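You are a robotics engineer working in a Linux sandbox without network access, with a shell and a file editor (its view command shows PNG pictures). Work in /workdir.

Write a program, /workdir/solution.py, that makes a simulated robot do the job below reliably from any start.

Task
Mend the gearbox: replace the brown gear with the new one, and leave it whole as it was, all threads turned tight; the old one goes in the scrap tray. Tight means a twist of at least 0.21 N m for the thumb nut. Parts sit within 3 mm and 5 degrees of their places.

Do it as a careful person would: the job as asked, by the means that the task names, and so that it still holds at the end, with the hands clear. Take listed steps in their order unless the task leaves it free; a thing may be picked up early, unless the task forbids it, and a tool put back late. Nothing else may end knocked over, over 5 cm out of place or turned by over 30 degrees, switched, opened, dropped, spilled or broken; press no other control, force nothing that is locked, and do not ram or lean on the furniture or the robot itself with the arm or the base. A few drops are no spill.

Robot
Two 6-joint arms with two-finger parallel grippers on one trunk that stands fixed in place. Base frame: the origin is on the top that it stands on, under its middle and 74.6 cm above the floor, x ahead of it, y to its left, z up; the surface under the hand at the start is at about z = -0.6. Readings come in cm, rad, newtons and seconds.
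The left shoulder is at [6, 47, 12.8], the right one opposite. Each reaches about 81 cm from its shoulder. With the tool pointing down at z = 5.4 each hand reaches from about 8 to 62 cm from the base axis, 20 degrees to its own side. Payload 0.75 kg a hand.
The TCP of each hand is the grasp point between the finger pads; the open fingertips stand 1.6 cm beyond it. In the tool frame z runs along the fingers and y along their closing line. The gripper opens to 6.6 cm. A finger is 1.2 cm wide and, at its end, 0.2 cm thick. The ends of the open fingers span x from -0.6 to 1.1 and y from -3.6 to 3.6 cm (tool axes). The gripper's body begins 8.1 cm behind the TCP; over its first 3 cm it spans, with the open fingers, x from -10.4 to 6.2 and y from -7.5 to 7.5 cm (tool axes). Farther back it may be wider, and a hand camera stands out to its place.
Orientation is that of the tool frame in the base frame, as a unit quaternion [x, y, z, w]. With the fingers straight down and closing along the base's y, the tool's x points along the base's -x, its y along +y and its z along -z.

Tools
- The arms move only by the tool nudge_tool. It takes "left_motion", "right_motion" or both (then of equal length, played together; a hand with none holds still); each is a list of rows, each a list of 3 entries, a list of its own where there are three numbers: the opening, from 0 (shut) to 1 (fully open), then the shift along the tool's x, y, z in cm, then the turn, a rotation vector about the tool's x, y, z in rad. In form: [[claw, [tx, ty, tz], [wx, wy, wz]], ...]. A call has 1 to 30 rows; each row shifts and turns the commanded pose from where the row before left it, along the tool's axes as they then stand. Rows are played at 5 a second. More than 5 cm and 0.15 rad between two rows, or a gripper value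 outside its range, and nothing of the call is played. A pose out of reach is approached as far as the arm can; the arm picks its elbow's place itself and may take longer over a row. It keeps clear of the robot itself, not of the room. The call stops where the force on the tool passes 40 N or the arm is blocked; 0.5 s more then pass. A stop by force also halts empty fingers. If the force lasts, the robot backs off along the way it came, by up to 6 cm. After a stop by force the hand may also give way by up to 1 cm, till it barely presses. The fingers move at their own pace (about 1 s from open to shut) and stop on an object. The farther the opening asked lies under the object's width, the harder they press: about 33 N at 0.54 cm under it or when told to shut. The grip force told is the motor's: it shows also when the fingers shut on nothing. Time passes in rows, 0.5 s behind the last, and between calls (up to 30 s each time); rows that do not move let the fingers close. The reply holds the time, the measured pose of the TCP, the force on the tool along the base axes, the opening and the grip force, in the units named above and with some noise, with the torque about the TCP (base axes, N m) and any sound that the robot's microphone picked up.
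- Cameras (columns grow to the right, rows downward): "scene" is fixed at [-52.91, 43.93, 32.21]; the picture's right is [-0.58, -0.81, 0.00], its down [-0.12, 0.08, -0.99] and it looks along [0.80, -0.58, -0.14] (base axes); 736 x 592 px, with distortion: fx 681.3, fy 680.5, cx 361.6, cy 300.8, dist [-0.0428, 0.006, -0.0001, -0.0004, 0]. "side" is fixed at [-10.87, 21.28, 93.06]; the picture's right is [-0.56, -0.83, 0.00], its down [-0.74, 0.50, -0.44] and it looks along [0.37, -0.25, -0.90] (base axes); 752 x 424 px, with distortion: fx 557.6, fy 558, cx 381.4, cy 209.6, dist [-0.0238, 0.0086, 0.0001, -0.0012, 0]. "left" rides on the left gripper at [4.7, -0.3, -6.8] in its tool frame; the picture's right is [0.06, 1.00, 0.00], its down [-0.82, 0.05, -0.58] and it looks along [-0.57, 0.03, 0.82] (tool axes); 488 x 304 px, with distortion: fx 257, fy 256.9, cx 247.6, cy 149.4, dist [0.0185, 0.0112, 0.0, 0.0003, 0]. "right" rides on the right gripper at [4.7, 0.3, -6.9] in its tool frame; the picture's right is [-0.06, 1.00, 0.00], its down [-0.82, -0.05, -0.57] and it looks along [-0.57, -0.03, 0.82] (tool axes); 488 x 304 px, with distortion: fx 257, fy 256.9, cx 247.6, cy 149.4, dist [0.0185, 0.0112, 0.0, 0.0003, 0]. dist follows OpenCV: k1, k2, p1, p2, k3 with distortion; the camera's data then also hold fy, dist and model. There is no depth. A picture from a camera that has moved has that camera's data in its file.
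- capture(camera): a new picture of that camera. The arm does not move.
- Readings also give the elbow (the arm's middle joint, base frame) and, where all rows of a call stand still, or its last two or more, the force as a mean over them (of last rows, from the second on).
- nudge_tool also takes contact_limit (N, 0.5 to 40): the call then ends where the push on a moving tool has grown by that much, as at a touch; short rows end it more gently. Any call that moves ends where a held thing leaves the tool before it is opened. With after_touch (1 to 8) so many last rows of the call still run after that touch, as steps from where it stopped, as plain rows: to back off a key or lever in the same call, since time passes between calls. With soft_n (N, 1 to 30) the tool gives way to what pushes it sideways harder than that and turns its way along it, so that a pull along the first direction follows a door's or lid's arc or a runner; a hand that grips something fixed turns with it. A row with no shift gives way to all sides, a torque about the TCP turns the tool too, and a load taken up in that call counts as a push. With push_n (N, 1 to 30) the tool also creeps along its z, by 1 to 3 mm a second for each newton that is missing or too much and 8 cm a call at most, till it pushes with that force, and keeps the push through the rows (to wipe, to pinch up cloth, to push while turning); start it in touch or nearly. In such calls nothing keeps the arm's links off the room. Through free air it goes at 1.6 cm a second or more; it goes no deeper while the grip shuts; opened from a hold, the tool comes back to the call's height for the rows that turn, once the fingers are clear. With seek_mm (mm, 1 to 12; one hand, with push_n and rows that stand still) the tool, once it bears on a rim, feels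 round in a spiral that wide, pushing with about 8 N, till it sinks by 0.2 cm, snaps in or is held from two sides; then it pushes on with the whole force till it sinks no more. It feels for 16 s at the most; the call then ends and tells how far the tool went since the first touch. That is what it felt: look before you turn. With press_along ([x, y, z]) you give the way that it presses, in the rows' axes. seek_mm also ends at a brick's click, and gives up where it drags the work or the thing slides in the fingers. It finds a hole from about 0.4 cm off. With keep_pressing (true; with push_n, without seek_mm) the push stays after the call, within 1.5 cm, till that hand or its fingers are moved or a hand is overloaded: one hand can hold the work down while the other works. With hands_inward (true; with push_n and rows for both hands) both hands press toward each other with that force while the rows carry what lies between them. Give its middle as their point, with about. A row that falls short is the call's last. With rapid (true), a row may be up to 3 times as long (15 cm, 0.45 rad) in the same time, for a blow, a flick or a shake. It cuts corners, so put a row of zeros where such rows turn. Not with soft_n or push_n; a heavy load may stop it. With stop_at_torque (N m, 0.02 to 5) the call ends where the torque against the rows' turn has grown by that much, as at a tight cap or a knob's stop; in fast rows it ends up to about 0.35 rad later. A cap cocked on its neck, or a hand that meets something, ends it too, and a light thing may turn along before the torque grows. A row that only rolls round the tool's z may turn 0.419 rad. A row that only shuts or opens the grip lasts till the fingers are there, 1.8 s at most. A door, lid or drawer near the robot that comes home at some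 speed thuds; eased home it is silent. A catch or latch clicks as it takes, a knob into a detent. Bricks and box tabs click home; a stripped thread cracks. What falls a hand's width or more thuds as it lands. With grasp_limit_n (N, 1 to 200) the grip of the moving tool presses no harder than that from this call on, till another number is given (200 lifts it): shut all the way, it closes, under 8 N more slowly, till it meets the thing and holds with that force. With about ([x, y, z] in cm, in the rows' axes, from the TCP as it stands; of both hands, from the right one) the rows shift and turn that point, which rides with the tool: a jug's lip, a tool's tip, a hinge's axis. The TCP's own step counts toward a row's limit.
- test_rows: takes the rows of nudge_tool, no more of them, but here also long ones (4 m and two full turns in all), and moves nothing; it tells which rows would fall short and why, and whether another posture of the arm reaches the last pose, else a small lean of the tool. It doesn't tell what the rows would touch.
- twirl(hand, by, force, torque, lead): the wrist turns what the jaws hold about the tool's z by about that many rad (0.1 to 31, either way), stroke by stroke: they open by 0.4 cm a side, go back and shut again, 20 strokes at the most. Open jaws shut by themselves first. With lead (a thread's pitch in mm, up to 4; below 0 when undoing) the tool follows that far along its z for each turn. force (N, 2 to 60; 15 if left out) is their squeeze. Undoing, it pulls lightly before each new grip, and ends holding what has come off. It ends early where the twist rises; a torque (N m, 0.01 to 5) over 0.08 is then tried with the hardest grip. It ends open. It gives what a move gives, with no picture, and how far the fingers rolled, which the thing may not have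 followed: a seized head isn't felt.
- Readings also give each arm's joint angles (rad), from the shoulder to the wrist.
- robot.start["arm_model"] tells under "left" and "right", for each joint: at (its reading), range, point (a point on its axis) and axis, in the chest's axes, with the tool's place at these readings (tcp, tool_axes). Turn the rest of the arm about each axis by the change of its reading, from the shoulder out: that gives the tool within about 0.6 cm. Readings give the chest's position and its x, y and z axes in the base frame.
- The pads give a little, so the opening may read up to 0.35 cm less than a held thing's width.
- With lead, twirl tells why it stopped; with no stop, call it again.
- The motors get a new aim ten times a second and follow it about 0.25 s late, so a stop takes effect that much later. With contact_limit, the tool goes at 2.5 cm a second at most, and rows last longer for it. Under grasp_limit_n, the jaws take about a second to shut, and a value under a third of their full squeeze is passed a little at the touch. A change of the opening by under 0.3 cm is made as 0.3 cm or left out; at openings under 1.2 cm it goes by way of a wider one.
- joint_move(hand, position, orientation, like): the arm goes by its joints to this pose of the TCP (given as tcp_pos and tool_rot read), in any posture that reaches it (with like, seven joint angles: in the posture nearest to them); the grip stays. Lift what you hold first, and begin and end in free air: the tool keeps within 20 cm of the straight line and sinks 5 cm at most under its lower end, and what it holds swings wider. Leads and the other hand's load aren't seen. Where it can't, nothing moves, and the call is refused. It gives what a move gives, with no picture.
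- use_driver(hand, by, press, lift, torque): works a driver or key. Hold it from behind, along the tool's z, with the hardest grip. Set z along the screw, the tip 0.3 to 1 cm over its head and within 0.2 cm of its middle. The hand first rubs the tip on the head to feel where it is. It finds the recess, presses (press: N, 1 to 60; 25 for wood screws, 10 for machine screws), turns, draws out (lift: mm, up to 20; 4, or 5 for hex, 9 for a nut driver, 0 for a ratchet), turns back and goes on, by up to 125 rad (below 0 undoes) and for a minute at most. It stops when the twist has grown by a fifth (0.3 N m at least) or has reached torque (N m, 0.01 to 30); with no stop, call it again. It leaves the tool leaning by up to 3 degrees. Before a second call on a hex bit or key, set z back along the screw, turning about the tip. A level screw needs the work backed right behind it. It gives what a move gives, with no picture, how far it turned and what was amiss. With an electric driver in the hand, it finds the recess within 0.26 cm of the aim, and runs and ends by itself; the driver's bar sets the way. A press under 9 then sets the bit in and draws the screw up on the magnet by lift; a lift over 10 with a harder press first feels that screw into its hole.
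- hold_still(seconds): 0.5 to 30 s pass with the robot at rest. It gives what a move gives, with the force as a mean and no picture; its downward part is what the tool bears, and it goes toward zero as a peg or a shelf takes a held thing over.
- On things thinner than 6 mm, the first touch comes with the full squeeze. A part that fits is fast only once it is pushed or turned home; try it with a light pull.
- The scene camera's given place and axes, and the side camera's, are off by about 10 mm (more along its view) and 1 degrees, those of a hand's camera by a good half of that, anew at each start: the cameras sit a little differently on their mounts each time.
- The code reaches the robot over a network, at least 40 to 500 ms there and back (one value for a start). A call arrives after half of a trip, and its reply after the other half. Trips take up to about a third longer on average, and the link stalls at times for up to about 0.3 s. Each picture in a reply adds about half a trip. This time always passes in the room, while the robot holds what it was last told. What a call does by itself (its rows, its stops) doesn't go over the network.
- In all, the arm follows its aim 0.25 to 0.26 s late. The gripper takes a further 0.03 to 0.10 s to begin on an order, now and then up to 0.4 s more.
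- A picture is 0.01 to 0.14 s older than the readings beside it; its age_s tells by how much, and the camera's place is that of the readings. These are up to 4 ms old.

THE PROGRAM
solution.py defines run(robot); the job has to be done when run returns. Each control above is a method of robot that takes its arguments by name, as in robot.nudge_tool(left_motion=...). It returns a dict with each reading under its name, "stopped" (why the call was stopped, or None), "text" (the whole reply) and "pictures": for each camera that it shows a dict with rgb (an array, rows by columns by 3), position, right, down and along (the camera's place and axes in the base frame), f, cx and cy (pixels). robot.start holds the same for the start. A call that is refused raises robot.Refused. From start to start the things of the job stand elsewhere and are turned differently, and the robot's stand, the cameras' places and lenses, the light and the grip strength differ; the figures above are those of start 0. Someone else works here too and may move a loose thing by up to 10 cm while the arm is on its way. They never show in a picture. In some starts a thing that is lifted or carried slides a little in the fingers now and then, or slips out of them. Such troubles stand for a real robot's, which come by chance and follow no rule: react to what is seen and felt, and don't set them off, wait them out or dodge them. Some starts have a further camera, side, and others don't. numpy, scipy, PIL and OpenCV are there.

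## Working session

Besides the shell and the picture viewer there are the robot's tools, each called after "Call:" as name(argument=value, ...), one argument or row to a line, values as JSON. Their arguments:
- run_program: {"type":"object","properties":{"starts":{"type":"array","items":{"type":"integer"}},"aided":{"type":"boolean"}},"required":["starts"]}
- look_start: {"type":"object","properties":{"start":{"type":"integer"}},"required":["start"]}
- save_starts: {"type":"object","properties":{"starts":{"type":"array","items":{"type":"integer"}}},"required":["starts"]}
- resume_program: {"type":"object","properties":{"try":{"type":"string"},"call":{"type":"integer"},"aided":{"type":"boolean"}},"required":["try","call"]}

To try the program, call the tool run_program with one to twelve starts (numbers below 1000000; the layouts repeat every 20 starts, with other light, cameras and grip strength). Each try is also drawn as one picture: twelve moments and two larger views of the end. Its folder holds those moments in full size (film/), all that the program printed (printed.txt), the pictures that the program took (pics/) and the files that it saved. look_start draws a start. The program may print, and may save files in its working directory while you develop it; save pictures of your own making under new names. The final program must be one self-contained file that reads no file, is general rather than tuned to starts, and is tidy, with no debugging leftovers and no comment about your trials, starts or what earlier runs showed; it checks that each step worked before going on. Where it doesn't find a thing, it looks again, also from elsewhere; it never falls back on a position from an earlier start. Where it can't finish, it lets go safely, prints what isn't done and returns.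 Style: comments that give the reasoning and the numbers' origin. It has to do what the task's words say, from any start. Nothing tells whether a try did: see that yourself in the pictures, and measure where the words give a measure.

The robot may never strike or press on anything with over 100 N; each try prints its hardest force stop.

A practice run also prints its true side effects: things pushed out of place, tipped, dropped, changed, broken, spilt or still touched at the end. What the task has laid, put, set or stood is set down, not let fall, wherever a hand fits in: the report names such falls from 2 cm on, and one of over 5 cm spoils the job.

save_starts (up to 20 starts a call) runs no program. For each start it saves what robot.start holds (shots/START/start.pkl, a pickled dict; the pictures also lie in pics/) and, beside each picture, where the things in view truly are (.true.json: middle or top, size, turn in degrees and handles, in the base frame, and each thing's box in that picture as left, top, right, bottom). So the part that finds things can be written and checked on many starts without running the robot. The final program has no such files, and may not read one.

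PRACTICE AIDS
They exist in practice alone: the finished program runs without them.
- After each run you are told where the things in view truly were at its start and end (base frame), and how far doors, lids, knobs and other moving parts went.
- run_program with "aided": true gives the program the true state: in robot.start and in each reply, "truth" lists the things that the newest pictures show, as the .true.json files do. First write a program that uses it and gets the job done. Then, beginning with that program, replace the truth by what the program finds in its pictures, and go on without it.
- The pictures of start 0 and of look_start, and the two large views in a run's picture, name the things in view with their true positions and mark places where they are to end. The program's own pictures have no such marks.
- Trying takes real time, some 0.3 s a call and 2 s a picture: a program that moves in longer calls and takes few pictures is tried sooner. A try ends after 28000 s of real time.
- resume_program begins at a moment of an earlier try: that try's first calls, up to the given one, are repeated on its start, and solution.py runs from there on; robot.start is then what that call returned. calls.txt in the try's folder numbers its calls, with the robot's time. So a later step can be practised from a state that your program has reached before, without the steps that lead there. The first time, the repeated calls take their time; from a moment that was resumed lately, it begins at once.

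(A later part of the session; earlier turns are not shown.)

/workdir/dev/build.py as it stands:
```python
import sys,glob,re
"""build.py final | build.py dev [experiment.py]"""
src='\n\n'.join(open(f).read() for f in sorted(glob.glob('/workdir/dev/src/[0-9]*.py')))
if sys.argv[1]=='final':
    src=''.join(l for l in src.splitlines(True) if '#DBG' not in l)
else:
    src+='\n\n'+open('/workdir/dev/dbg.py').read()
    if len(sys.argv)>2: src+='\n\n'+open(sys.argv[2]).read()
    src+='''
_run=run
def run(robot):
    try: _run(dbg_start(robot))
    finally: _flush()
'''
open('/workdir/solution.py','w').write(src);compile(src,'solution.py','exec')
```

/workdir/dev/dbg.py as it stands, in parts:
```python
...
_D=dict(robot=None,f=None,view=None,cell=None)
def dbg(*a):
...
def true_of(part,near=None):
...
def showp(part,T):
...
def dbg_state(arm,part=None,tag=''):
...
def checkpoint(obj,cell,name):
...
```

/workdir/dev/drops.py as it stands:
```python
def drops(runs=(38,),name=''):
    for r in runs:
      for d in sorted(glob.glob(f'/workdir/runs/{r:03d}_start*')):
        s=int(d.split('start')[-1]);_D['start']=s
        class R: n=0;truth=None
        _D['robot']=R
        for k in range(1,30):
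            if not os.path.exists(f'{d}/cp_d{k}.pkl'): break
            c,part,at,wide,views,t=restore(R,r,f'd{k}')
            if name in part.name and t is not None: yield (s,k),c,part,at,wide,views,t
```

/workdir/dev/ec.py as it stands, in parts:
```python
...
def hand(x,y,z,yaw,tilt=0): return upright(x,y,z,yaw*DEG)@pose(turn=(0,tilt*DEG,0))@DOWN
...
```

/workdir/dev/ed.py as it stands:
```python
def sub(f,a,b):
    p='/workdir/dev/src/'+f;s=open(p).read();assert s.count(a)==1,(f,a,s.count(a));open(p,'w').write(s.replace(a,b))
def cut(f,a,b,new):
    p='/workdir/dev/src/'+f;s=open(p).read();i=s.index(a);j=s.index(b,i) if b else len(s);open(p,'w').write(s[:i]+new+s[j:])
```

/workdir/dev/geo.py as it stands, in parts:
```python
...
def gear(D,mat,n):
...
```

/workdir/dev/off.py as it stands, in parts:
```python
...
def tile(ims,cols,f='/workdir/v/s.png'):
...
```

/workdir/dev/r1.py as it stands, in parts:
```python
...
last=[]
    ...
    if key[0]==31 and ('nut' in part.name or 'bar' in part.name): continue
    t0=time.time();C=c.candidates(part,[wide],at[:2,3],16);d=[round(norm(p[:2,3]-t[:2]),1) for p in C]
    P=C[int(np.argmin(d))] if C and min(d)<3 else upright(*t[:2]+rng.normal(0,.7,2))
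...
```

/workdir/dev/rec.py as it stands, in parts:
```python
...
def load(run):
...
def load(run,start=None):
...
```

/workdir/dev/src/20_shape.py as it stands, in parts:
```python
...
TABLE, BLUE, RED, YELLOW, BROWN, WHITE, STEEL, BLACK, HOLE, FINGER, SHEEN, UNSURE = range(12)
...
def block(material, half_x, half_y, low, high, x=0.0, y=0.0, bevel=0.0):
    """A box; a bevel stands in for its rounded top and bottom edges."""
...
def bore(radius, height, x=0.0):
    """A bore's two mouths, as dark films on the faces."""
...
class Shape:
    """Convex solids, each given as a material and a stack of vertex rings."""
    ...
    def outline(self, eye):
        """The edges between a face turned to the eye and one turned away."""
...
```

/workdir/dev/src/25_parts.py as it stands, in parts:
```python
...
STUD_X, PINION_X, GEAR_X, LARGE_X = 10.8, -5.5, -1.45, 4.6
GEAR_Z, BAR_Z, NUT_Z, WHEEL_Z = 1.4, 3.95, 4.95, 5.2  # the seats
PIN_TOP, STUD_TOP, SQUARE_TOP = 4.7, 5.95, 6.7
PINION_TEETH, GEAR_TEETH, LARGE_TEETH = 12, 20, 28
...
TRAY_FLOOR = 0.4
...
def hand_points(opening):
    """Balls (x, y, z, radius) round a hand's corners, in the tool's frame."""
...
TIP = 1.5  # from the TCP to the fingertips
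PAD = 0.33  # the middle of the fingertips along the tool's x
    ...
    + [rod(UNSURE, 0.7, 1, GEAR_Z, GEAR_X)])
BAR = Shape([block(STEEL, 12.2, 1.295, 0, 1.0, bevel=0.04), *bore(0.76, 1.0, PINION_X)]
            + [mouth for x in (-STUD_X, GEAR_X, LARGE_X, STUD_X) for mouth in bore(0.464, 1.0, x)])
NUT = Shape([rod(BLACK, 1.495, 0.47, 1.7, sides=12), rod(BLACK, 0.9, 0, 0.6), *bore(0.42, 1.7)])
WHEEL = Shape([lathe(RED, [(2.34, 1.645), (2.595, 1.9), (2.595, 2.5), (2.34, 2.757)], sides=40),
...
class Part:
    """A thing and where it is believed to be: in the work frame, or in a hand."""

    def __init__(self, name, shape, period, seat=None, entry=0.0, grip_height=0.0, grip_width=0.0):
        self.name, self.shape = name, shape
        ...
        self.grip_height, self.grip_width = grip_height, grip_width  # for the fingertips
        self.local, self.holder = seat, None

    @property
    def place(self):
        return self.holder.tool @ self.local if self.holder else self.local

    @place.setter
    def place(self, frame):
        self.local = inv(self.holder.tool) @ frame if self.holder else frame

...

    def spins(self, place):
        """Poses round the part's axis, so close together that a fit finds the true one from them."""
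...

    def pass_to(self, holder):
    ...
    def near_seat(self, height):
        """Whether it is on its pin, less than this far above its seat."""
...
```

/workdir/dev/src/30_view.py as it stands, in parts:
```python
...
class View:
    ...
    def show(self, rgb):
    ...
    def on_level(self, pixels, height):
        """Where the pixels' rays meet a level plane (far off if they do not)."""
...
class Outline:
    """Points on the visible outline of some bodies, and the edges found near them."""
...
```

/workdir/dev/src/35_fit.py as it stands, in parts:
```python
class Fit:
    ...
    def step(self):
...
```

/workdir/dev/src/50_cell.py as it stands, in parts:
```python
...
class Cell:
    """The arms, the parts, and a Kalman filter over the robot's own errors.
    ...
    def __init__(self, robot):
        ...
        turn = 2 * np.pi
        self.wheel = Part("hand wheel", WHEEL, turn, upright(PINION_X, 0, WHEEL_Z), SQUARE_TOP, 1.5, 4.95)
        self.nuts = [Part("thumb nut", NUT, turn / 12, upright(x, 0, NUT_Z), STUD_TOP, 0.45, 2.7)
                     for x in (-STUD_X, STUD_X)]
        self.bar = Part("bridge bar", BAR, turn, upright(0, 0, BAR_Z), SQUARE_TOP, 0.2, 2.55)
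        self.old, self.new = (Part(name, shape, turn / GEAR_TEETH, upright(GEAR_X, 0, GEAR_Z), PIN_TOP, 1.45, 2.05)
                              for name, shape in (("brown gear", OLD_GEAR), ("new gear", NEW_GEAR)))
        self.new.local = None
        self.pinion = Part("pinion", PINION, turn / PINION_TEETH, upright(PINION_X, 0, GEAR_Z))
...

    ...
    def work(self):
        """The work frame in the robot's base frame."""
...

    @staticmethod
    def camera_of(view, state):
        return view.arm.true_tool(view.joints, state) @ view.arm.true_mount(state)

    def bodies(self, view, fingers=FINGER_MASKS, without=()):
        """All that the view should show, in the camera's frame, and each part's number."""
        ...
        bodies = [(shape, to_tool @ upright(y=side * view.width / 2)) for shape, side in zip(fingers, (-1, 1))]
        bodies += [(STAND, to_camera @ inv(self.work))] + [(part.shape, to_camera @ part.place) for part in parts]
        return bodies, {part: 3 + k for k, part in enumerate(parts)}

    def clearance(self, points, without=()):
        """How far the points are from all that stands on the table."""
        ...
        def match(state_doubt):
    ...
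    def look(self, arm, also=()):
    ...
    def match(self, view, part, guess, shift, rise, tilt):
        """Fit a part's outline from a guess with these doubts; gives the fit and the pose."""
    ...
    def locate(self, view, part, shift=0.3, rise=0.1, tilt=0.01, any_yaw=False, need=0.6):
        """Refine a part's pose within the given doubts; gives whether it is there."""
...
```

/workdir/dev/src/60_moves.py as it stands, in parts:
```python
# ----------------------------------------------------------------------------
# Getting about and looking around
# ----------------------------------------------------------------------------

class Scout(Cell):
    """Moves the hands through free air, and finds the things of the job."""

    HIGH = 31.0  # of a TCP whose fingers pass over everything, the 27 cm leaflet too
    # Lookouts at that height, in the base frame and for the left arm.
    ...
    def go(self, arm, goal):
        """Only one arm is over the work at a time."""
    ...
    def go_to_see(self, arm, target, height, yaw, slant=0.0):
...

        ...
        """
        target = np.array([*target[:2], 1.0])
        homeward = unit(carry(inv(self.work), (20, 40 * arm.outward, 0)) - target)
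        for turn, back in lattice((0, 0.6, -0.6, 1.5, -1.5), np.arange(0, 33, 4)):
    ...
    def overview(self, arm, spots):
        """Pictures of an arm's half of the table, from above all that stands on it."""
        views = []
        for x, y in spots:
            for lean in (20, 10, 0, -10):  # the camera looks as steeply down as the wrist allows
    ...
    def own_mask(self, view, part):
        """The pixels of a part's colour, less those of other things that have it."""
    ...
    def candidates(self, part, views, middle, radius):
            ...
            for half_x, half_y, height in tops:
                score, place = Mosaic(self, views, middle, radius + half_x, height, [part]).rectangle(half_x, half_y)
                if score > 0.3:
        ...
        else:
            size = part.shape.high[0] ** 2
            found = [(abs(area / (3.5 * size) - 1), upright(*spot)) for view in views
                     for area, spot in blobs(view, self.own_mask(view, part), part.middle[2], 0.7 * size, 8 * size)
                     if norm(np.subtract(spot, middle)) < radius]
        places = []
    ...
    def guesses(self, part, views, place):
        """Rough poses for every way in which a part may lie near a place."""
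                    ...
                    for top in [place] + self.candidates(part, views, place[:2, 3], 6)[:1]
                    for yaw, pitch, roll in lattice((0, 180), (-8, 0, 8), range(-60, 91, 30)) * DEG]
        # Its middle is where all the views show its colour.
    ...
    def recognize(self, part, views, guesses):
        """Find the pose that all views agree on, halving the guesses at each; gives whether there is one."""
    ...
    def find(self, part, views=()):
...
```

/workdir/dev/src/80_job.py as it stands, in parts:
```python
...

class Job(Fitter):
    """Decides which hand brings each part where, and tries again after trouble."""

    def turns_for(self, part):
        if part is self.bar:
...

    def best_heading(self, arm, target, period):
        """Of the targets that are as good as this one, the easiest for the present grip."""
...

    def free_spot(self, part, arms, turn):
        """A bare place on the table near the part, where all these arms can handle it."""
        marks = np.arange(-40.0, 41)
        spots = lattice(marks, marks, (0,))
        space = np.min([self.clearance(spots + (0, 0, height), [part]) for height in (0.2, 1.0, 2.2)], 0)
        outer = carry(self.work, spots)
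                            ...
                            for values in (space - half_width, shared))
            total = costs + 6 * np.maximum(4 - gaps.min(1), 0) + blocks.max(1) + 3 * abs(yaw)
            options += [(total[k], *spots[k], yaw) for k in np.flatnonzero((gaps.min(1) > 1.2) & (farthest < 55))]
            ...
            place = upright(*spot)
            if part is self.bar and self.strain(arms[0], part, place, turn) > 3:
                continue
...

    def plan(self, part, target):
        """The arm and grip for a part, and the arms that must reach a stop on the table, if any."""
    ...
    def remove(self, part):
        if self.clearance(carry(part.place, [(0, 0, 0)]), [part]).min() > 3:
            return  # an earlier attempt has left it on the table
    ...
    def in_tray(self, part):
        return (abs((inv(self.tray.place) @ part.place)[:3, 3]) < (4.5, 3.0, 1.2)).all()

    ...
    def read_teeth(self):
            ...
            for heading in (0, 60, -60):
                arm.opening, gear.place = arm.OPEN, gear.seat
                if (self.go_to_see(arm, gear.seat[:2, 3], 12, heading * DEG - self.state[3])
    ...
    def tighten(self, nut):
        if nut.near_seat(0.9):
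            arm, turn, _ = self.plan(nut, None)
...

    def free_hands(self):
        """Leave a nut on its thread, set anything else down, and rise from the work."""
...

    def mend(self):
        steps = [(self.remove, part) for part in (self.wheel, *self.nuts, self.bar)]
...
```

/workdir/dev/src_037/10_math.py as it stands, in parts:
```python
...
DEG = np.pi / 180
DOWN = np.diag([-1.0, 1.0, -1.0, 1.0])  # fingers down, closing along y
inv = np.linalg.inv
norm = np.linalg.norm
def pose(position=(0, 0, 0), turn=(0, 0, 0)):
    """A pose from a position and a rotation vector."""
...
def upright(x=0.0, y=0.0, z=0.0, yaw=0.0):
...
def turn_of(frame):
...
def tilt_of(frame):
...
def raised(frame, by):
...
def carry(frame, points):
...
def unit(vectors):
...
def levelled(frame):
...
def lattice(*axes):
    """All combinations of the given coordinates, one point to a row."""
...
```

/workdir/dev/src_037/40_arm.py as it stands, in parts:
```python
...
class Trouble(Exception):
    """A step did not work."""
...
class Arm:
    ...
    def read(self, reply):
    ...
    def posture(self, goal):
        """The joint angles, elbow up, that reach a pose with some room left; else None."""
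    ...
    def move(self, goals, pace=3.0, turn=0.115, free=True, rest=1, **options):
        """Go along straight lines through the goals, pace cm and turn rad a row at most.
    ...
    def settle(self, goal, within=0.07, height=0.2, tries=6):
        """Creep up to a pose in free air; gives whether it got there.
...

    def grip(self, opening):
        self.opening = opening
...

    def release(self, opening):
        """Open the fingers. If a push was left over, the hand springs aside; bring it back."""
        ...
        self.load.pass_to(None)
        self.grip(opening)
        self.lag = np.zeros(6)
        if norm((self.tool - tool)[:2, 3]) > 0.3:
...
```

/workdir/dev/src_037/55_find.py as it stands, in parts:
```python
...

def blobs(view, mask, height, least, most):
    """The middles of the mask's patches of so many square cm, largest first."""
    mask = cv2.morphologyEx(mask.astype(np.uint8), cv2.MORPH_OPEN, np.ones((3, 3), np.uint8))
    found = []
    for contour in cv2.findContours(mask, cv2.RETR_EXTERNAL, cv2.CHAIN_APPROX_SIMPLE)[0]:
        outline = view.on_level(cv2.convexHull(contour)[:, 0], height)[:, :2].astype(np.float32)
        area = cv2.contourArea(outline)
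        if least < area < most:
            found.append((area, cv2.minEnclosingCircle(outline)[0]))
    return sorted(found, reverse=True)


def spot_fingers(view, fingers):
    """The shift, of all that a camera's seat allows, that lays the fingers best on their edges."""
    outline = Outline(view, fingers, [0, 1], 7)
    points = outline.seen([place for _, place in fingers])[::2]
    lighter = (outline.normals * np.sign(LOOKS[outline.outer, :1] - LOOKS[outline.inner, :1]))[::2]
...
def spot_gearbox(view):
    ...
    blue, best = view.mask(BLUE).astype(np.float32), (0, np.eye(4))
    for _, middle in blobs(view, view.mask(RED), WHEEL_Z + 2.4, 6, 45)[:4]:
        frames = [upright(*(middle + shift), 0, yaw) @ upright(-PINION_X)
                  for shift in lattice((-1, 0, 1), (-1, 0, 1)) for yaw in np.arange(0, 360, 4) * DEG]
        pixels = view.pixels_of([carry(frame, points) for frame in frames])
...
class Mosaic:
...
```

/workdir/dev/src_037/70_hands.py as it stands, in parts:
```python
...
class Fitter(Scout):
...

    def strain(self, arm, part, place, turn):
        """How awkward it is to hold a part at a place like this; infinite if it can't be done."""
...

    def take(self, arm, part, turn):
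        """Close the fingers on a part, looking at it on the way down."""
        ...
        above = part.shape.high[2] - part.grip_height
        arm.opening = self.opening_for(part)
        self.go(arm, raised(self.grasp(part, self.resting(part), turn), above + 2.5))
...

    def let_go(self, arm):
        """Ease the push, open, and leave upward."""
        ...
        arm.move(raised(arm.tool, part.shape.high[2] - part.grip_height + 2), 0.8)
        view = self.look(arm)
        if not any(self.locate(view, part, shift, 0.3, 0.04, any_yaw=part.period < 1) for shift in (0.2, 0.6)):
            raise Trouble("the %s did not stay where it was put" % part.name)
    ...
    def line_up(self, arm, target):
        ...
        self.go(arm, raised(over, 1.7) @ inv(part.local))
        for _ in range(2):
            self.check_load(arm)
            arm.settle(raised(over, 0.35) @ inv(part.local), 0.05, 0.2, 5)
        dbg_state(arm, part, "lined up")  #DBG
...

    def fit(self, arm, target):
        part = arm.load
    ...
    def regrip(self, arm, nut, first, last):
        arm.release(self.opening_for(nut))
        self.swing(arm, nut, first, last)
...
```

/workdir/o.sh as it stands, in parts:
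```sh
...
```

View /workdir/v/s.png

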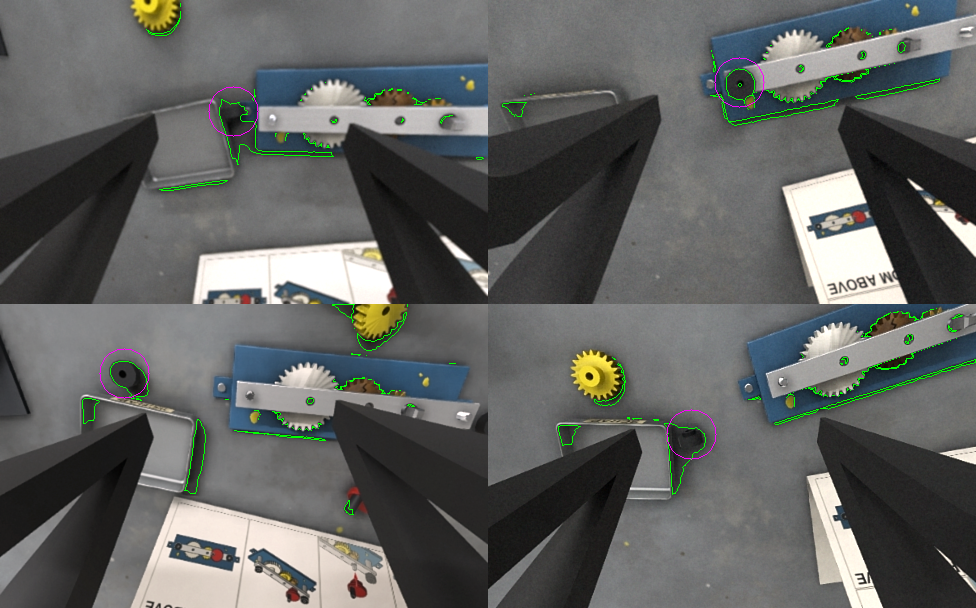

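```bash
cd /workdir/dev; python3 - <<'E'
from ed import *
cut('55_find.py','def blobs(','def spot_fingers','''def blobs(view, mask, height, least, most):
    """The radius and middle of the largest discs that fit into the mask, if between least and most cm."""
    mask = cv2.morphologyEx(mask.astype(np.uint8), cv2.MORPH_CLOSE, np.ones((3, 3), np.uint8))
    inset = cv2.distanceTransform(np.pad(mask, 1), cv2.DIST_L2, 5)[1:-1, 1:-1].copy()
    found = []
    while inset.max() > 3:
        pixels, pixel = cv2.minMaxLoc(inset)[1::2]
        cv2.circle(inset, pixel, int(2 * pixels), 0, -1)
        middle = view.on_level([pixel], height)[0]
        radius = pixels * carry(inv(view.camera), middle)[2] / view.focal[0]
        if least < radius < most:
            found.append((radius, middle[:2]))
    return found


''')
sub('55_find.py','''    for _, middle in blobs(view, view.mask(RED), WHEEL_Z + 2.4, 6, 45)[:4]:
        frames = [upright(*(middle + shift), 0, yaw) @ upright(-PINION_X)
                  for shift in lattice((-1, 0, 1), (-1, 0, 1)) for yaw in np.arange(0, 360, 4) * DEG]''','''    for _, middle in blobs(view, view.mask(RED), WHEEL_Z + 2.4, 0.9, 4)[:3]:
        frames = [upright(*middle + (x, y), 0, yaw * DEG) @ upright(-PINION_X)
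                  for x, y, yaw in lattice((-1, 0, 1), (-1, 0, 1), range(0, 360, 4))]''')
sub('60_moves.py','''            size = part.shape.high[0] ** 2
            found = [(abs(area / (3.5 * size) - 1), upright(*spot)) for view in views
                     for area, spot in blobs(view, self.own_mask(view, part), part.middle[2], 0.7 * size, 8 * size)
                     if norm(np.subtract(spot, middle)) < radius]''','''            size = part.shape.high[0]
            found = [(-disc, upright(*spot)) for view in views
                     for disc, spot in blobs(view, self.own_mask(view, part), part.middle[2], 0.6, 1.5 * size)
                     if norm(spot - middle) < radius]''')
sub('60_moves.py','''                score, place = Mosaic(self, views, middle, radius + half_x, height, [part]).rectangle(half_x, half_y)''','''                under = [part] if height < 3 else set(self.parts) - {self.tray, self.leaflet}
                score, place = Mosaic(self, views, middle, radius + half_x, height, under).rectangle(half_x, half_y)''')
cut('25_parts.py','BAR = Shape(','NUT = Shape','''# Steel is light only where it faces up; elsewhere it mirrors the table.
BAR = Shape([block(TABLE, 12.19, 1.28, 0, 0.99), block(STEEL, 12.2, 1.295, 0.9, 1.0, bevel=0.04)]
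            + [bore(0.76 if x == PINION_X else 0.464, 1.0, x)[1] for x in (-STUD_X, PINION_X, GEAR_X, LARGE_X, STUD_X)])
BAR_ON_EDGE = Shape([block(TABLE, 12.19, 1.28, 0.01, 0.99), block(STEEL, 12.2, 0.04, 0, 1.0, y=1.255)])
''')
sub('50_cell.py','''+ [(part.shape, to_camera @ part.place) for part in parts]''','''+ [(part.looks, to_camera @ part.place) for part in parts]''')
sub('25_parts.py','''    @property
    def middle(self):''','''    @property
    def looks(self):
        return BAR_ON_EDGE if self.shape is BAR and self.place[2, 1] > 0.7 else self.shape

    @property
    def middle(self):''')
sub('60_moves.py','range(-60, 91, 30)','range(-30, 121, 30)')
E
sed -i 's/C=c.candidates(part,\[wide\],at\[:2,3\],16)/C=c.candidates(part,[wide],at[:2,3],19)/' r1.py
export OMP_NUM_THREADS=1; (python3 r1.py wheel; python3 r1.py gear; python3 r1.py bar all) > /tmp/a.txt 2>&1 & python3 r1.py nut; wait; cat /tmp/a.txt
```

```text
(20, 5) cands 2.6 1.0 True 26/0.72/1.0 16/0.71/1.0 18/0.62/1.0 support 0.0 err [0.15 0.06] z 1.8 yaw -79/12 tilt 97/96 3s
(24, 6) cands False 12/0.46/1.0 8/0.33/1.0 14/0.56/1.0 support -0.5 err [-0.01  0.1 ] z 0.8 yaw -107/170 tilt 73/90 2s
(27, 4) cands True 54/1.00/1.0 48/0.92/1.0 41/0.82/1.0 support 0.0 err [-0.14  0.01] z 1.8 yaw 170/175 tilt 179/180 3s
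(31, 2) cands True 71/0.92/1.0 69/0.85/1.0 65/0.82/1.0 support -0.4 err [ 0.11 -0.18] z 0.7 yaw -103/-103 tilt 57/56 4s
(32, 1) cands True 80/0.97/1.0 51/0.76/1.0 89/0.93/1.0 support -0.0 err [-0.11 -0.12] z 1.1 yaw 82/81 tilt 57/57 4s
(20, 6) cands 2.4 5.1 True 311/0.89/1.0 117/0.49/1.0 294/1.00/1.0 support -0.1 err [1.55 0.4 ] z 1.8 yaw -32/-1 tilt 94/90 9s
(24, 7) cands 9.6 2.5 True 266/1.00/1.0 293/0.99/0.9 278/0.99/1.0 support -0.0 err [ 0.04 -0.01] z 0.0 yaw -2/-1 tilt 0/180 8s
(27, 7) cands 5.6 10.0 4.1 True 65/0.50/0.0 215/0.87/0.5 88/0.85/0.0 support 0.1 err [-0.75 12.08] z 1.2 yaw 5/-0 tilt 28/4 7s
(28, 9) cands 0.2 True 254/1.00/1.0 297/1.00/1.0 294/1.00/1.0 support -0.1 err [-0.03 -0.  ] z -0.0 yaw -2/-2 tilt 1/0 7s
(32, 4) cands 7.1 0.0 10.0 True 251/1.00/1.0 67/0.38/1.0 275/1.00/1.0 support -0.6 err [0.04 0.43] z 1.1 yaw -45/-2 tilt 92/90 8s
```

```bash
cd /workdir/dev; python3 - <<'E'
__name__='x'
exec(open('/workdir/dev/r1.py').read())
ims=[]
for key,c,part,at,wide,views,t in drops(name='bar'):
    if key in((27,7),(20,6)):
        P=upright(*t[:2],8.4 if key[0]==27 else 2.6)
        print(c.recognize(part,views,c.guesses(part,views,P)),*last[-1][2:])
        for v in [wide]+views:
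            im=np.clip(v.rgb*100,0,255).astype(np.uint8)
            for q in c.match(v,part,part.place,.01,.01,.001)[0].outline.pixels: cv2.circle(im,tuple(q.astype(int)),1,(0,255,0),-1)
            ims.append(cv2.resize(im,None,fx=.66,fy=.66,interpolation=cv2.INTER_AREA))
tile(ims,4)
E
```

```text
True 337/0.96/1.0 270/1.00/1.0 273/1.00/1.0 support 0.3 [-0.99  7.03  1.75  5.07 94.25] true None
False 81/0.37/1.0 139/0.52/1.0 158/0.52/1.0 support 0.5 [ -1.41   6.4    2.76 169.92  60.33] true NoneTraceback (most recent call last):
  File "<stdin>", line 10, in <module>
  File "src", line 970, in match
KeyError: <x.Part object at 0x7f1053318cb0>
```

```bash
cd /workdir/dev; python3 - <<'E'
__name__='x'
exec(open('/workdir/dev/r1.py').read())
ims=[]
for key,c,part,at,wide,views,t in drops(name='bar'):
    if key in((27,7),(20,6)):
        part.local=at if key[0]==27 else upright(*t[:2],1.3,t[3]*DEG)@pose(turn=(np.pi/2,0,0))@pose(-part.middle)
        for v in [wide]+views:
            im=np.clip(v.rgb*100,0,255).astype(np.uint8)
            for q in Outline(v,c.bodies(v)[0],[c.bodies(v)[1][part]],7).pixels[::3]: cv2.circle(im,tuple(q.astype(int)),1,(0,255,0),-1)
            ims.append(cv2.resize(im,None,fx=.66,fy=.66,interpolation=cv2.INTER_AREA))
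tile(ims,4)
E
```

```text
(no output)
```

View /workdir/v/s.png

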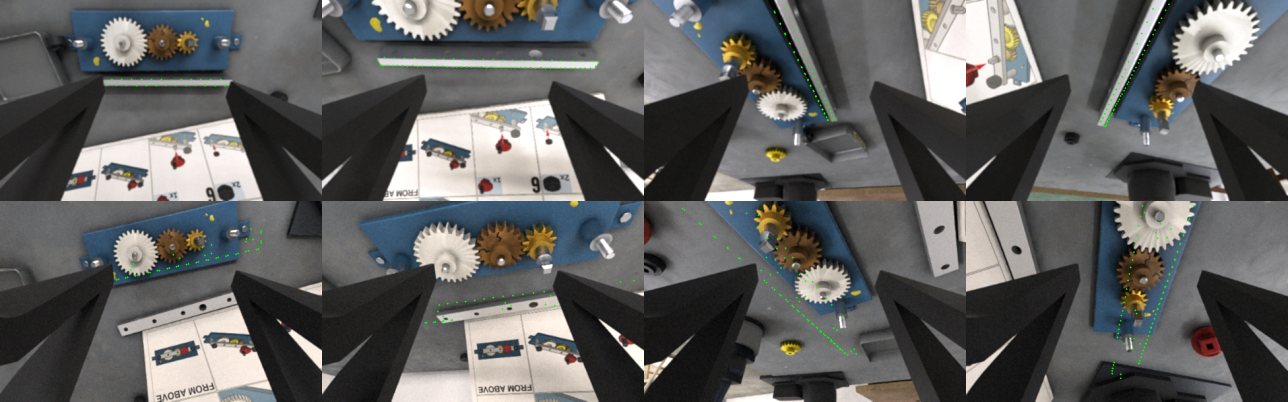

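```bash
cd /workdir/dev; python3 - <<'E'
from ed import *
# parts
sub('25_parts.py','grip_height=0.0, grip_width=0.0):','grip_height=0.0, grip_width=0.0, waist=0.0):')
sub('25_parts.py','''        self.local, self.holder = seat, None
''','''        self.waist = waist  # the height at which it is widest
        self.local, self.holder = seat, None
''')
sub('25_parts.py','''    def spins(self''','''    def lowest(self, place):
        return carry(place, self.shape.vertices)[:, 2].min()

    def spins(self''')
sub('50_cell.py','1.5, 4.95)','1.5, 4.95, 2.2)');sub('50_cell.py','0.45, 2.7)','0.45, 2.7, 1.1)');sub('50_cell.py','0.2, 2.55)','0.2, 2.55, 0.5)')
sub('50_cell.py','''        self.old, self.new = (Part(name, shape, turn / GEAR_TEETH, upright(GEAR_X, 0, GEAR_Z), PIN_TOP, 1.45, 2.05)
                              for name''','''        self.old, self.new = (
            Part(name, shape, turn / GEAR_TEETH, upright(GEAR_X, 0, GEAR_Z), PIN_TOP, 1.45, 2.05, 0.8)
            for name''')
# arm
sub('40_arm.py','def release(self, opening):','def release(self):')
sub('40_arm.py','''        self.grip(opening)
        self.lag''','''        self.grip(self.wider(self.width))
        self.lag''')
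sub('40_arm.py','''    def grip(self, opening):''','''    def wider(self, width):
        """An opening that leaves 9 mm to either side of a thing."""
        return min(width + 1.8, self.OPEN)

    def grip(self, opening):''')
# hands
cut('70_hands.py','''    @staticmethod
    def opening_for''','''    @staticmethod
    def lift_for''','')
cut('70_hands.py','    def strain(','    def take(','''    def effort(self, arm, part, tool, width, lift=2.5):
        """How awkward it is to open a hand round a part in this pose; infinite if it can't be done."""
        above = arm.posture(raised(tool, lift + 1.5))
        joints = None if above is None else arm.posture(tool)
        if joints is None:
            return np.inf
        room = self.room(arm, joints, arm.wider(width), [part], loaded=False)
        if room.min() < 0:
            return np.inf
        cramped = np.maximum(3 * hand_points(0)[:, 3] - room, 0).max()
        stretched = max(1.0 - above[2], 0) + max(abs(joints[5]) - 2.5, 0)
        return cramped + 3 * stretched

    def strain(self, arm, part, place, turn):
        """The same for the usual grip. The camera should face the plate, whose outline guides the hand."""
        tool = self.grasp(part, place, turn)
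        facing = -tool[:2, 0] @ unit((0.1, 0) - place[:2, 3]) * min(norm(place[:2, 3]) / 5, 1)
        across = tool[1, 0] ** 2 * (norm(place[:2, 3]) < 5)
        return self.effort(arm, part, tool, part.grip_width, self.lift_for(part, place)) + 0.4 * (1 - facing + across)

    def easiest(self, arm, part, *places):
        """The least strain of one grip on a part at all these places, and its turn."""
        turns = [0, np.pi] if part is self.bar else (np.arange(8) + 0.5 * (part in self.nuts)) * np.pi / 4
        return min((sum(self.strain(arm, part, place, turn) for place in places), turn) for turn in turns)

    @staticmethod
    def resting(part):
        """A part's pose without what are only errors of sight: a small tilt, or a fallen part's hovering."""
        if tilt_of(part.place) < 5 * DEG:
            return levelled(part.place)
        low = part.lowest(part.place)
        return raised(part.place, -low if low < 0.6 else 0)

''')
sub('70_hands.py','arm.opening = self.opening_for(part)','arm.opening = arm.wider(part.grip_width)')
cut('70_hands.py','    def let_go(','''        view = self.look(arm)
        if not any''','''    def leave(self, arm):
        """Ease the push, open, and draw the fingers back."""
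        part = arm.load
        arm.move(raised(arm.tool, 0.06))
        arm.release()
        arm.move(arm.tool @ upright(z=part.grip_height - part.shape.high[2] - 2), 0.8)

    def let_go(self, arm):
        part = arm.load
        self.leave(arm)
''')
sub('70_hands.py','arm.release(self.opening_for(nut))','arm.release()')
cut('70_hands.py','''        for _ in range(2):
            self.check_load(arm)
            arm.settle(raised(over''','    def fit(','''        for attempt in range(5):
            self.check_load(arm)
            arm.settle(raised(over, 0.35) @ inv(part.local), 0.05, 0.2, 5)
            dbg_state(arm, part, "lined up")  #DBG
            if attempt and norm((part.place - target)[:2, 3]) < 0.1 + 0.05 * attempt:
                return
        raise Trouble("the %s does not get over its place" % part.name)

''')
s=open('src/80_job.py').read()
free=s[s.index('    def free_spot('):s.index('    def plan(')]
cut('80_job.py','    def free_spot(','    def plan(','')
cut('80_job.py','    def turns_for(','    def best_heading(','')
free=free.replace('def free_spot(self, part, arms, turn):','def free_spot(self, part, arms, turn=None, wanted=4):').replace('''where all these arms can handle it."""''','''where all these arms can handle it.

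        It is wanted so many cm clear; turn is the first arm's grip on the bar.
        """''').replace('np.maximum(4 - gaps','np.maximum(wanted - gaps').replace('if part is self.bar and self.strain','if part is self.bar and turn is not None and self.strain')
open('src/75_rescue.py','w').write('''# ----------------------------------------------------------------------------
# Parts that have fallen
# ----------------------------------------------------------------------------

class Rescuer(Fitter):
    """Stands a part up: the hand takes it leaning one way and sets it down leaning the other."""

'''+free+'''    def rough_effort(self, arm, part, tool, width):
        """A leaning hand comes close to the table, with its camera or a fingertip's corner."""
        balls = hand_points(arm.wider(width))
        low = (carry(tool, balls[:, :3])[:, 2] - balls[:, 3]).min()
        return self.effort(arm, part, tool, width) if low > 0.1 and width < arm.OPEN - 0.9 else np.inf

    def rough_grips(self, part):
        """The drawback, tool pose and width of each grip on a part that lies anyhow."""
        place = self.resting(part)
        tilt = tilt_of(place)
        toward = np.cross(place[:3, 0], (0, 0, 1)) if part is self.bar else place[:3, 2]
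        count = 12 if np.sin(tilt) < 0.15 and part is not self.bar else 1
        for sector, quarter, lean, up in lattice(range(count), range(4), np.arange(-42, 50, 7) * DEG, (0, 0.4, 0.8)):
            heading = np.arctan2(toward[1], toward[0]) + sector * 30 * DEG
            tool = (upright(*carry(place, (0, 0, part.waist)) + (0, 0, up), heading) @ pose(turn=(0, lean, 0))
                    @ upright(z=TIP - 0.45, yaw=quarter * np.pi / 2) @ DOWN @ upright(-PAD))
            across = carry(inv(tool) @ place, part.shape.vertices)[:, 1]
            # Across its waist a round part can be turned up by twice the lean. Across
            # its faces, like the bar, it can only be tipped.
            if quarter % 2:
                drawback = 8 + 3 * np.ptp(across) + 3 * abs(lean)
            else:
                drawback = 8 * abs(lean - min(tilt / 2, 49 * DEG))
            yield drawback + 3 * up, tool @ upright(y=(across.min() + across.max()) / 2), np.ptp(across)

    def grab(self, part):
        """Lift a part however it lies; gives the arm."""
        best = (np.inf,)
        for drawback, tool, width in sorted(self.rough_grips(part), key=lambda grip: grip[0]):
            for arm in self.arms if drawback < best[0] else ():
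                total = drawback + self.rough_effort(arm, part, tool, width)
                if total < best[0] and arm.posture(tool @ upright(z=-4.5)) is not None:
                    best = (total, arm, tool, width)
        if best[0] == np.inf:
            raise Trouble("no hand gets at the %s" % part.name)
        _, arm, tool, width = best
        dbg("grab", part.name, arm.side, best[0], show(tool), width)  #DBG
        arm.opening = arm.wider(width)
        self.go(arm, tool @ upright(z=-4.5))
        for back in (2, 0):
            before = carry(self.resting(part), part.middle)
            self.locate(self.look(arm), part, 0.4, 0.2, 0.04)
            tool = pose(carry(self.resting(part), part.middle) - before) @ tool
            arm.move(tool @ upright(z=-back), 0.5, contact_limit=25)
            arm.settle(tool @ upright(z=-back), 0.15, 0.15, 3)
        arm.grip(0)
        dbg_state(arm, part, "grabbed")  #DBG
        if arm.width < 0.6:
            raise Trouble("the fingers did not close on the %s" % part.name)
        part.pass_to(arm)
        self.lift(arm)
        self.locate(self.look(arm), part, 0.3, 0.3, 0.1)
        return arm

    def lay_down(self, arm):
        """Set the held part on a free spot, as near upright as the hand can turn it."""
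        part = arm.load
        spot = self.free_spot(part, [arm], wanted=8)
        options = []
        for axis in np.eye(3)[:2][abs(arm.tool[2, :2]) < 0.1 + abs(arm.tool[2, :2]).min()]:  # the level ones
            for angle, yaw in lattice(range(-91, 92, 7), range(0, 360, 180 if part is self.bar else 30)) * DEG:
                turned = pose(turn=turn_of(arm.tool @ pose(turn=axis * angle) @ part.local))
                place = spot @ upright(yaw=yaw - np.arctan2(turned[1, 0], turned[0, 0])) @ turned @ pose(-part.middle)
                options.append((12 * tilt_of(place), raised(place, -part.lowest(place))))
        best = (np.inf, None)
        for drawback, place in sorted(options, key=lambda option: option[0]):
            if drawback < best[0]:
                tool = place @ inv(part.local)
                total = drawback + self.rough_effort(arm, part, tool, arm.width)
                if tilt_of(place) > 45 * DEG:  # the next grip will lean the other way
                    opposite = spot @ upright(yaw=np.pi) @ inv(spot) @ tool
                    total += min(self.rough_effort(arm, part, opposite, arm.width), 5)
                best = min(best, (total, place), key=lambda option: option[0])
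        total, place = best
        if place is None:
            raise Trouble("there is no way to set the %s down" % part.name)
        dbg("lay", part.name, total, showp(part, place), "tool", show(place @ inv(part.local)))  #DBG
        self.go(arm, raised(place, 2.5) @ inv(part.local))
        arm.move(raised(place, 0.8) @ inv(part.local), 0.4)
        self.lower(arm, place)
        self.leave(arm)

    def stand_up(self, part):
        """See to it that a part can be taken with the usual grip. Upside down, it needs two goes."""
        for _ in range(5):
            if tilt_of(part.place) < 15 * DEG and any(
                    self.easiest(arm, part, self.resting(part))[0] < np.inf for arm in self.arms):
                return
            self.lay_down(self.grab(part))
            self.find(part)
        raise Trouble("the %s cannot be stood up" % part.name)
''')
sub('80_job.py','class Job(Fitter):','class Job(Rescuer):')
sub('80_job.py','''        if self.clearance(carry(part.place, [(0, 0, 0)]), [part]).min() > 3:''','''        if self.clearance(carry(part.place, part.skin), [part]).min() > 1.5:''')
sub('80_job.py','''        return (abs((inv(self.tray.place) @ part.place)[:3, 3]) < (4.5, 3.0, 1.2)).all()''','''        middle = carry(inv(self.tray.place) @ part.place, part.middle)
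        return (abs(middle[:2]) < (5.0, 3.5)).all() and part.lowest(part.place) < TRAY_FLOOR + 0.7''')
sub('80_job.py','if nut.near_seat(0.9):','if nut.near_seat(0.5):')
cut('80_job.py','    def free_hands(','    def mend(','''    def comes_free(self, arm):
        """Lift the held part, unless it is home or on its thread; gives whether it came."""
        if arm.load.near_seat(0.9 if arm.load in self.nuts else 0.35):
            return False
        try:
            self.lift(arm)
        except Trouble:
            return False
        return True

    def free_hands(self):
        """Set down what is loose in a hand, let go of what is fast, and rise from the work."""
        for arm in self.arms:
            if arm.load and self.comes_free(arm):
                self.lay_down(arm)
            elif arm.load:
                self.leave(arm)
            elif self.room(arm, arm.joints, arm.OPEN).min() < 1.5:
                arm.grip(min(arm.width + 1.0, arm.OPEN))
                arm.move(raised(arm.tool, max(12 - arm.tool[2, 3], 0)), 0.8)

    def persist(self, step, part):
        """Do a step; after trouble, free the hands, see where the part is and begin it anew."""
        for attempt in range(7):
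            try:
                if attempt:
                    checkpoint(self, self, "t%d" % self.robot.n)  #DBG
                    self.free_hands()
                    self.find(part)
                    if not (part is self.old and self.in_tray(part)):
                        self.stand_up(part)
                return step(part)
            except Trouble as trouble:
                dbg("TROUBLE", trouble, true_of(part))  #DBG
                print("trying again:", trouble)
        raise Trouble("too much trouble with the %s" % part.name)

''')
sub('60_moves.py','''        target = np.array([*target[:2], 1.0])
''','''        arm.opening = 0 if arm.load else arm.OPEN
        target = np.array([*target[:2], 1.0])
''')
sub('80_job.py','arm.opening, gear.place = arm.OPEN, gear.seat','gear.place = gear.seat')
E
cat > inj.py <<'E'
# fault injection: let parts fall while they are carried
_call=Cell.call;_I=dict(rng=None,count={})
PROB={'hand wheel':.3,'thumb nut':.25,'bridge bar':.3,'brown gear':.2,'new gear':.4}
def _inject(self,name,**k):
    if _I['rng'] is None: _I['rng']=np.random.default_rng(_D['start']+self.robot.n)
    rng=_I['rng'];arm=next((a for a in self.arms if a.side+'_motion' in k),None)
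    import inspect
    stack=[f.function for f in inspect.stack(0)]
    if arm and arm.load and ('go' in stack or 'lift' in stack) and 'lay_down' not in stack and 'grab' not in stack and _I['count'].get(id(arm.load),0)<1 and rng.random()<PROB[arm.load.name]*(0.3 if 'lift' in stack else 1.3):
        rows=k[arm.side+'_motion'];i=int(rng.uniform(.1,1)*len(rows));w=min((arm.width+1)/6.6,1)
        k[arm.side+'_motion']=(rows[:i]+[[w,*r[1:]] for r in rows[i:i+3]]+[[w,[0,0,0],[0,0,0]]]*2)[:30]
        k.pop('contact_limit',None);_I['count'][id(arm.load)]=1
        reply=_call(self,name,**k);arm.width=0;dbg('INJECT',arm.load.name,show(arm.load.place))
        return dict(reply,stopped='injected')
    return _call(self,name,**k)
Cell.call=_inject
def print(*a):
    import builtins
    if not str(a[0]).startswith(('trying','thumb')): builtins.print(*a)
E
grep -n "opening_for\|turns_for" src/*; python3 build.py dev inj.py; cat m6.py | head -20
```

```text
from off import *
from off import _D
import off,time
for run,s in [(29,0),(29,1),(29,3),(29,4),(29,5),(29,6),(17,2)]:
    rb=open_run(run,s);c=Job(rb);L=[]
    off.dbg=lambda *a:L.append(a)
    c.find=lambda *a:None;c.go=lambda *a:(c.call('nudge_tool'),) and [c.call('nudge_tool') for _ in iter(lambda:rb.log[rb.n+1][0]=='nudge_tool',False)]
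    t=time.time();c.survey()
    print(s,'%.0fs'%(time.time()-t),'work',show(c.work)[:4]-show(_D['G'])[:4],[a[2][5:] for a in L if a[0]=='learn' and a[1]==[0,1]],[a for a in L if a[0]=='SURPRISE'])
    print('   ',' '.join(a[2][5:].replace(' share 0','')+'/%.2f'%norm(a[3]) for a in L[-30:] if a[0]=='learn' and a[1]!=[0,1]))
    for A in c.arms:
        x=c.state
        print('  ',A.side[0],'off',A.coupling@x[A.offsets]/DEG,'mount',x[A.mount][:3],x[A.mount][3:]/DEG)
```

```bash
cd /workdir/dev; python3 - <<'E'
from ed import *
sub('60_moves.py','''        views = []
        for x, y in spots:''','''        arm.opening = 0 if arm.load else arm.OPEN
        views = []
        for x, y in spots:''')
E
python3 build.py dev inj.py
cat > /workdir/e.sh <<'E'
#!/bin/bash
# events only
./o.sh $1 $2 | grep -e INJECT -e TROUBLE -e recognize -e "] grab" -e "] lay" -e STEP${3:+ -e $3} | sed -E 's/(\.[0-9])[0-9]+( |\])/\1\2/g; s/(thumb|hand|bridge) (nut|wheel|bar)/\2/; s/recognize/rec/; s/support/s/' | awk '/STEP/{s=$0;next}{if(s){print s;s=""};print}' | cut -c1-150
E
chmod +x /workdir/e.sh
```

```text
(no output)
```

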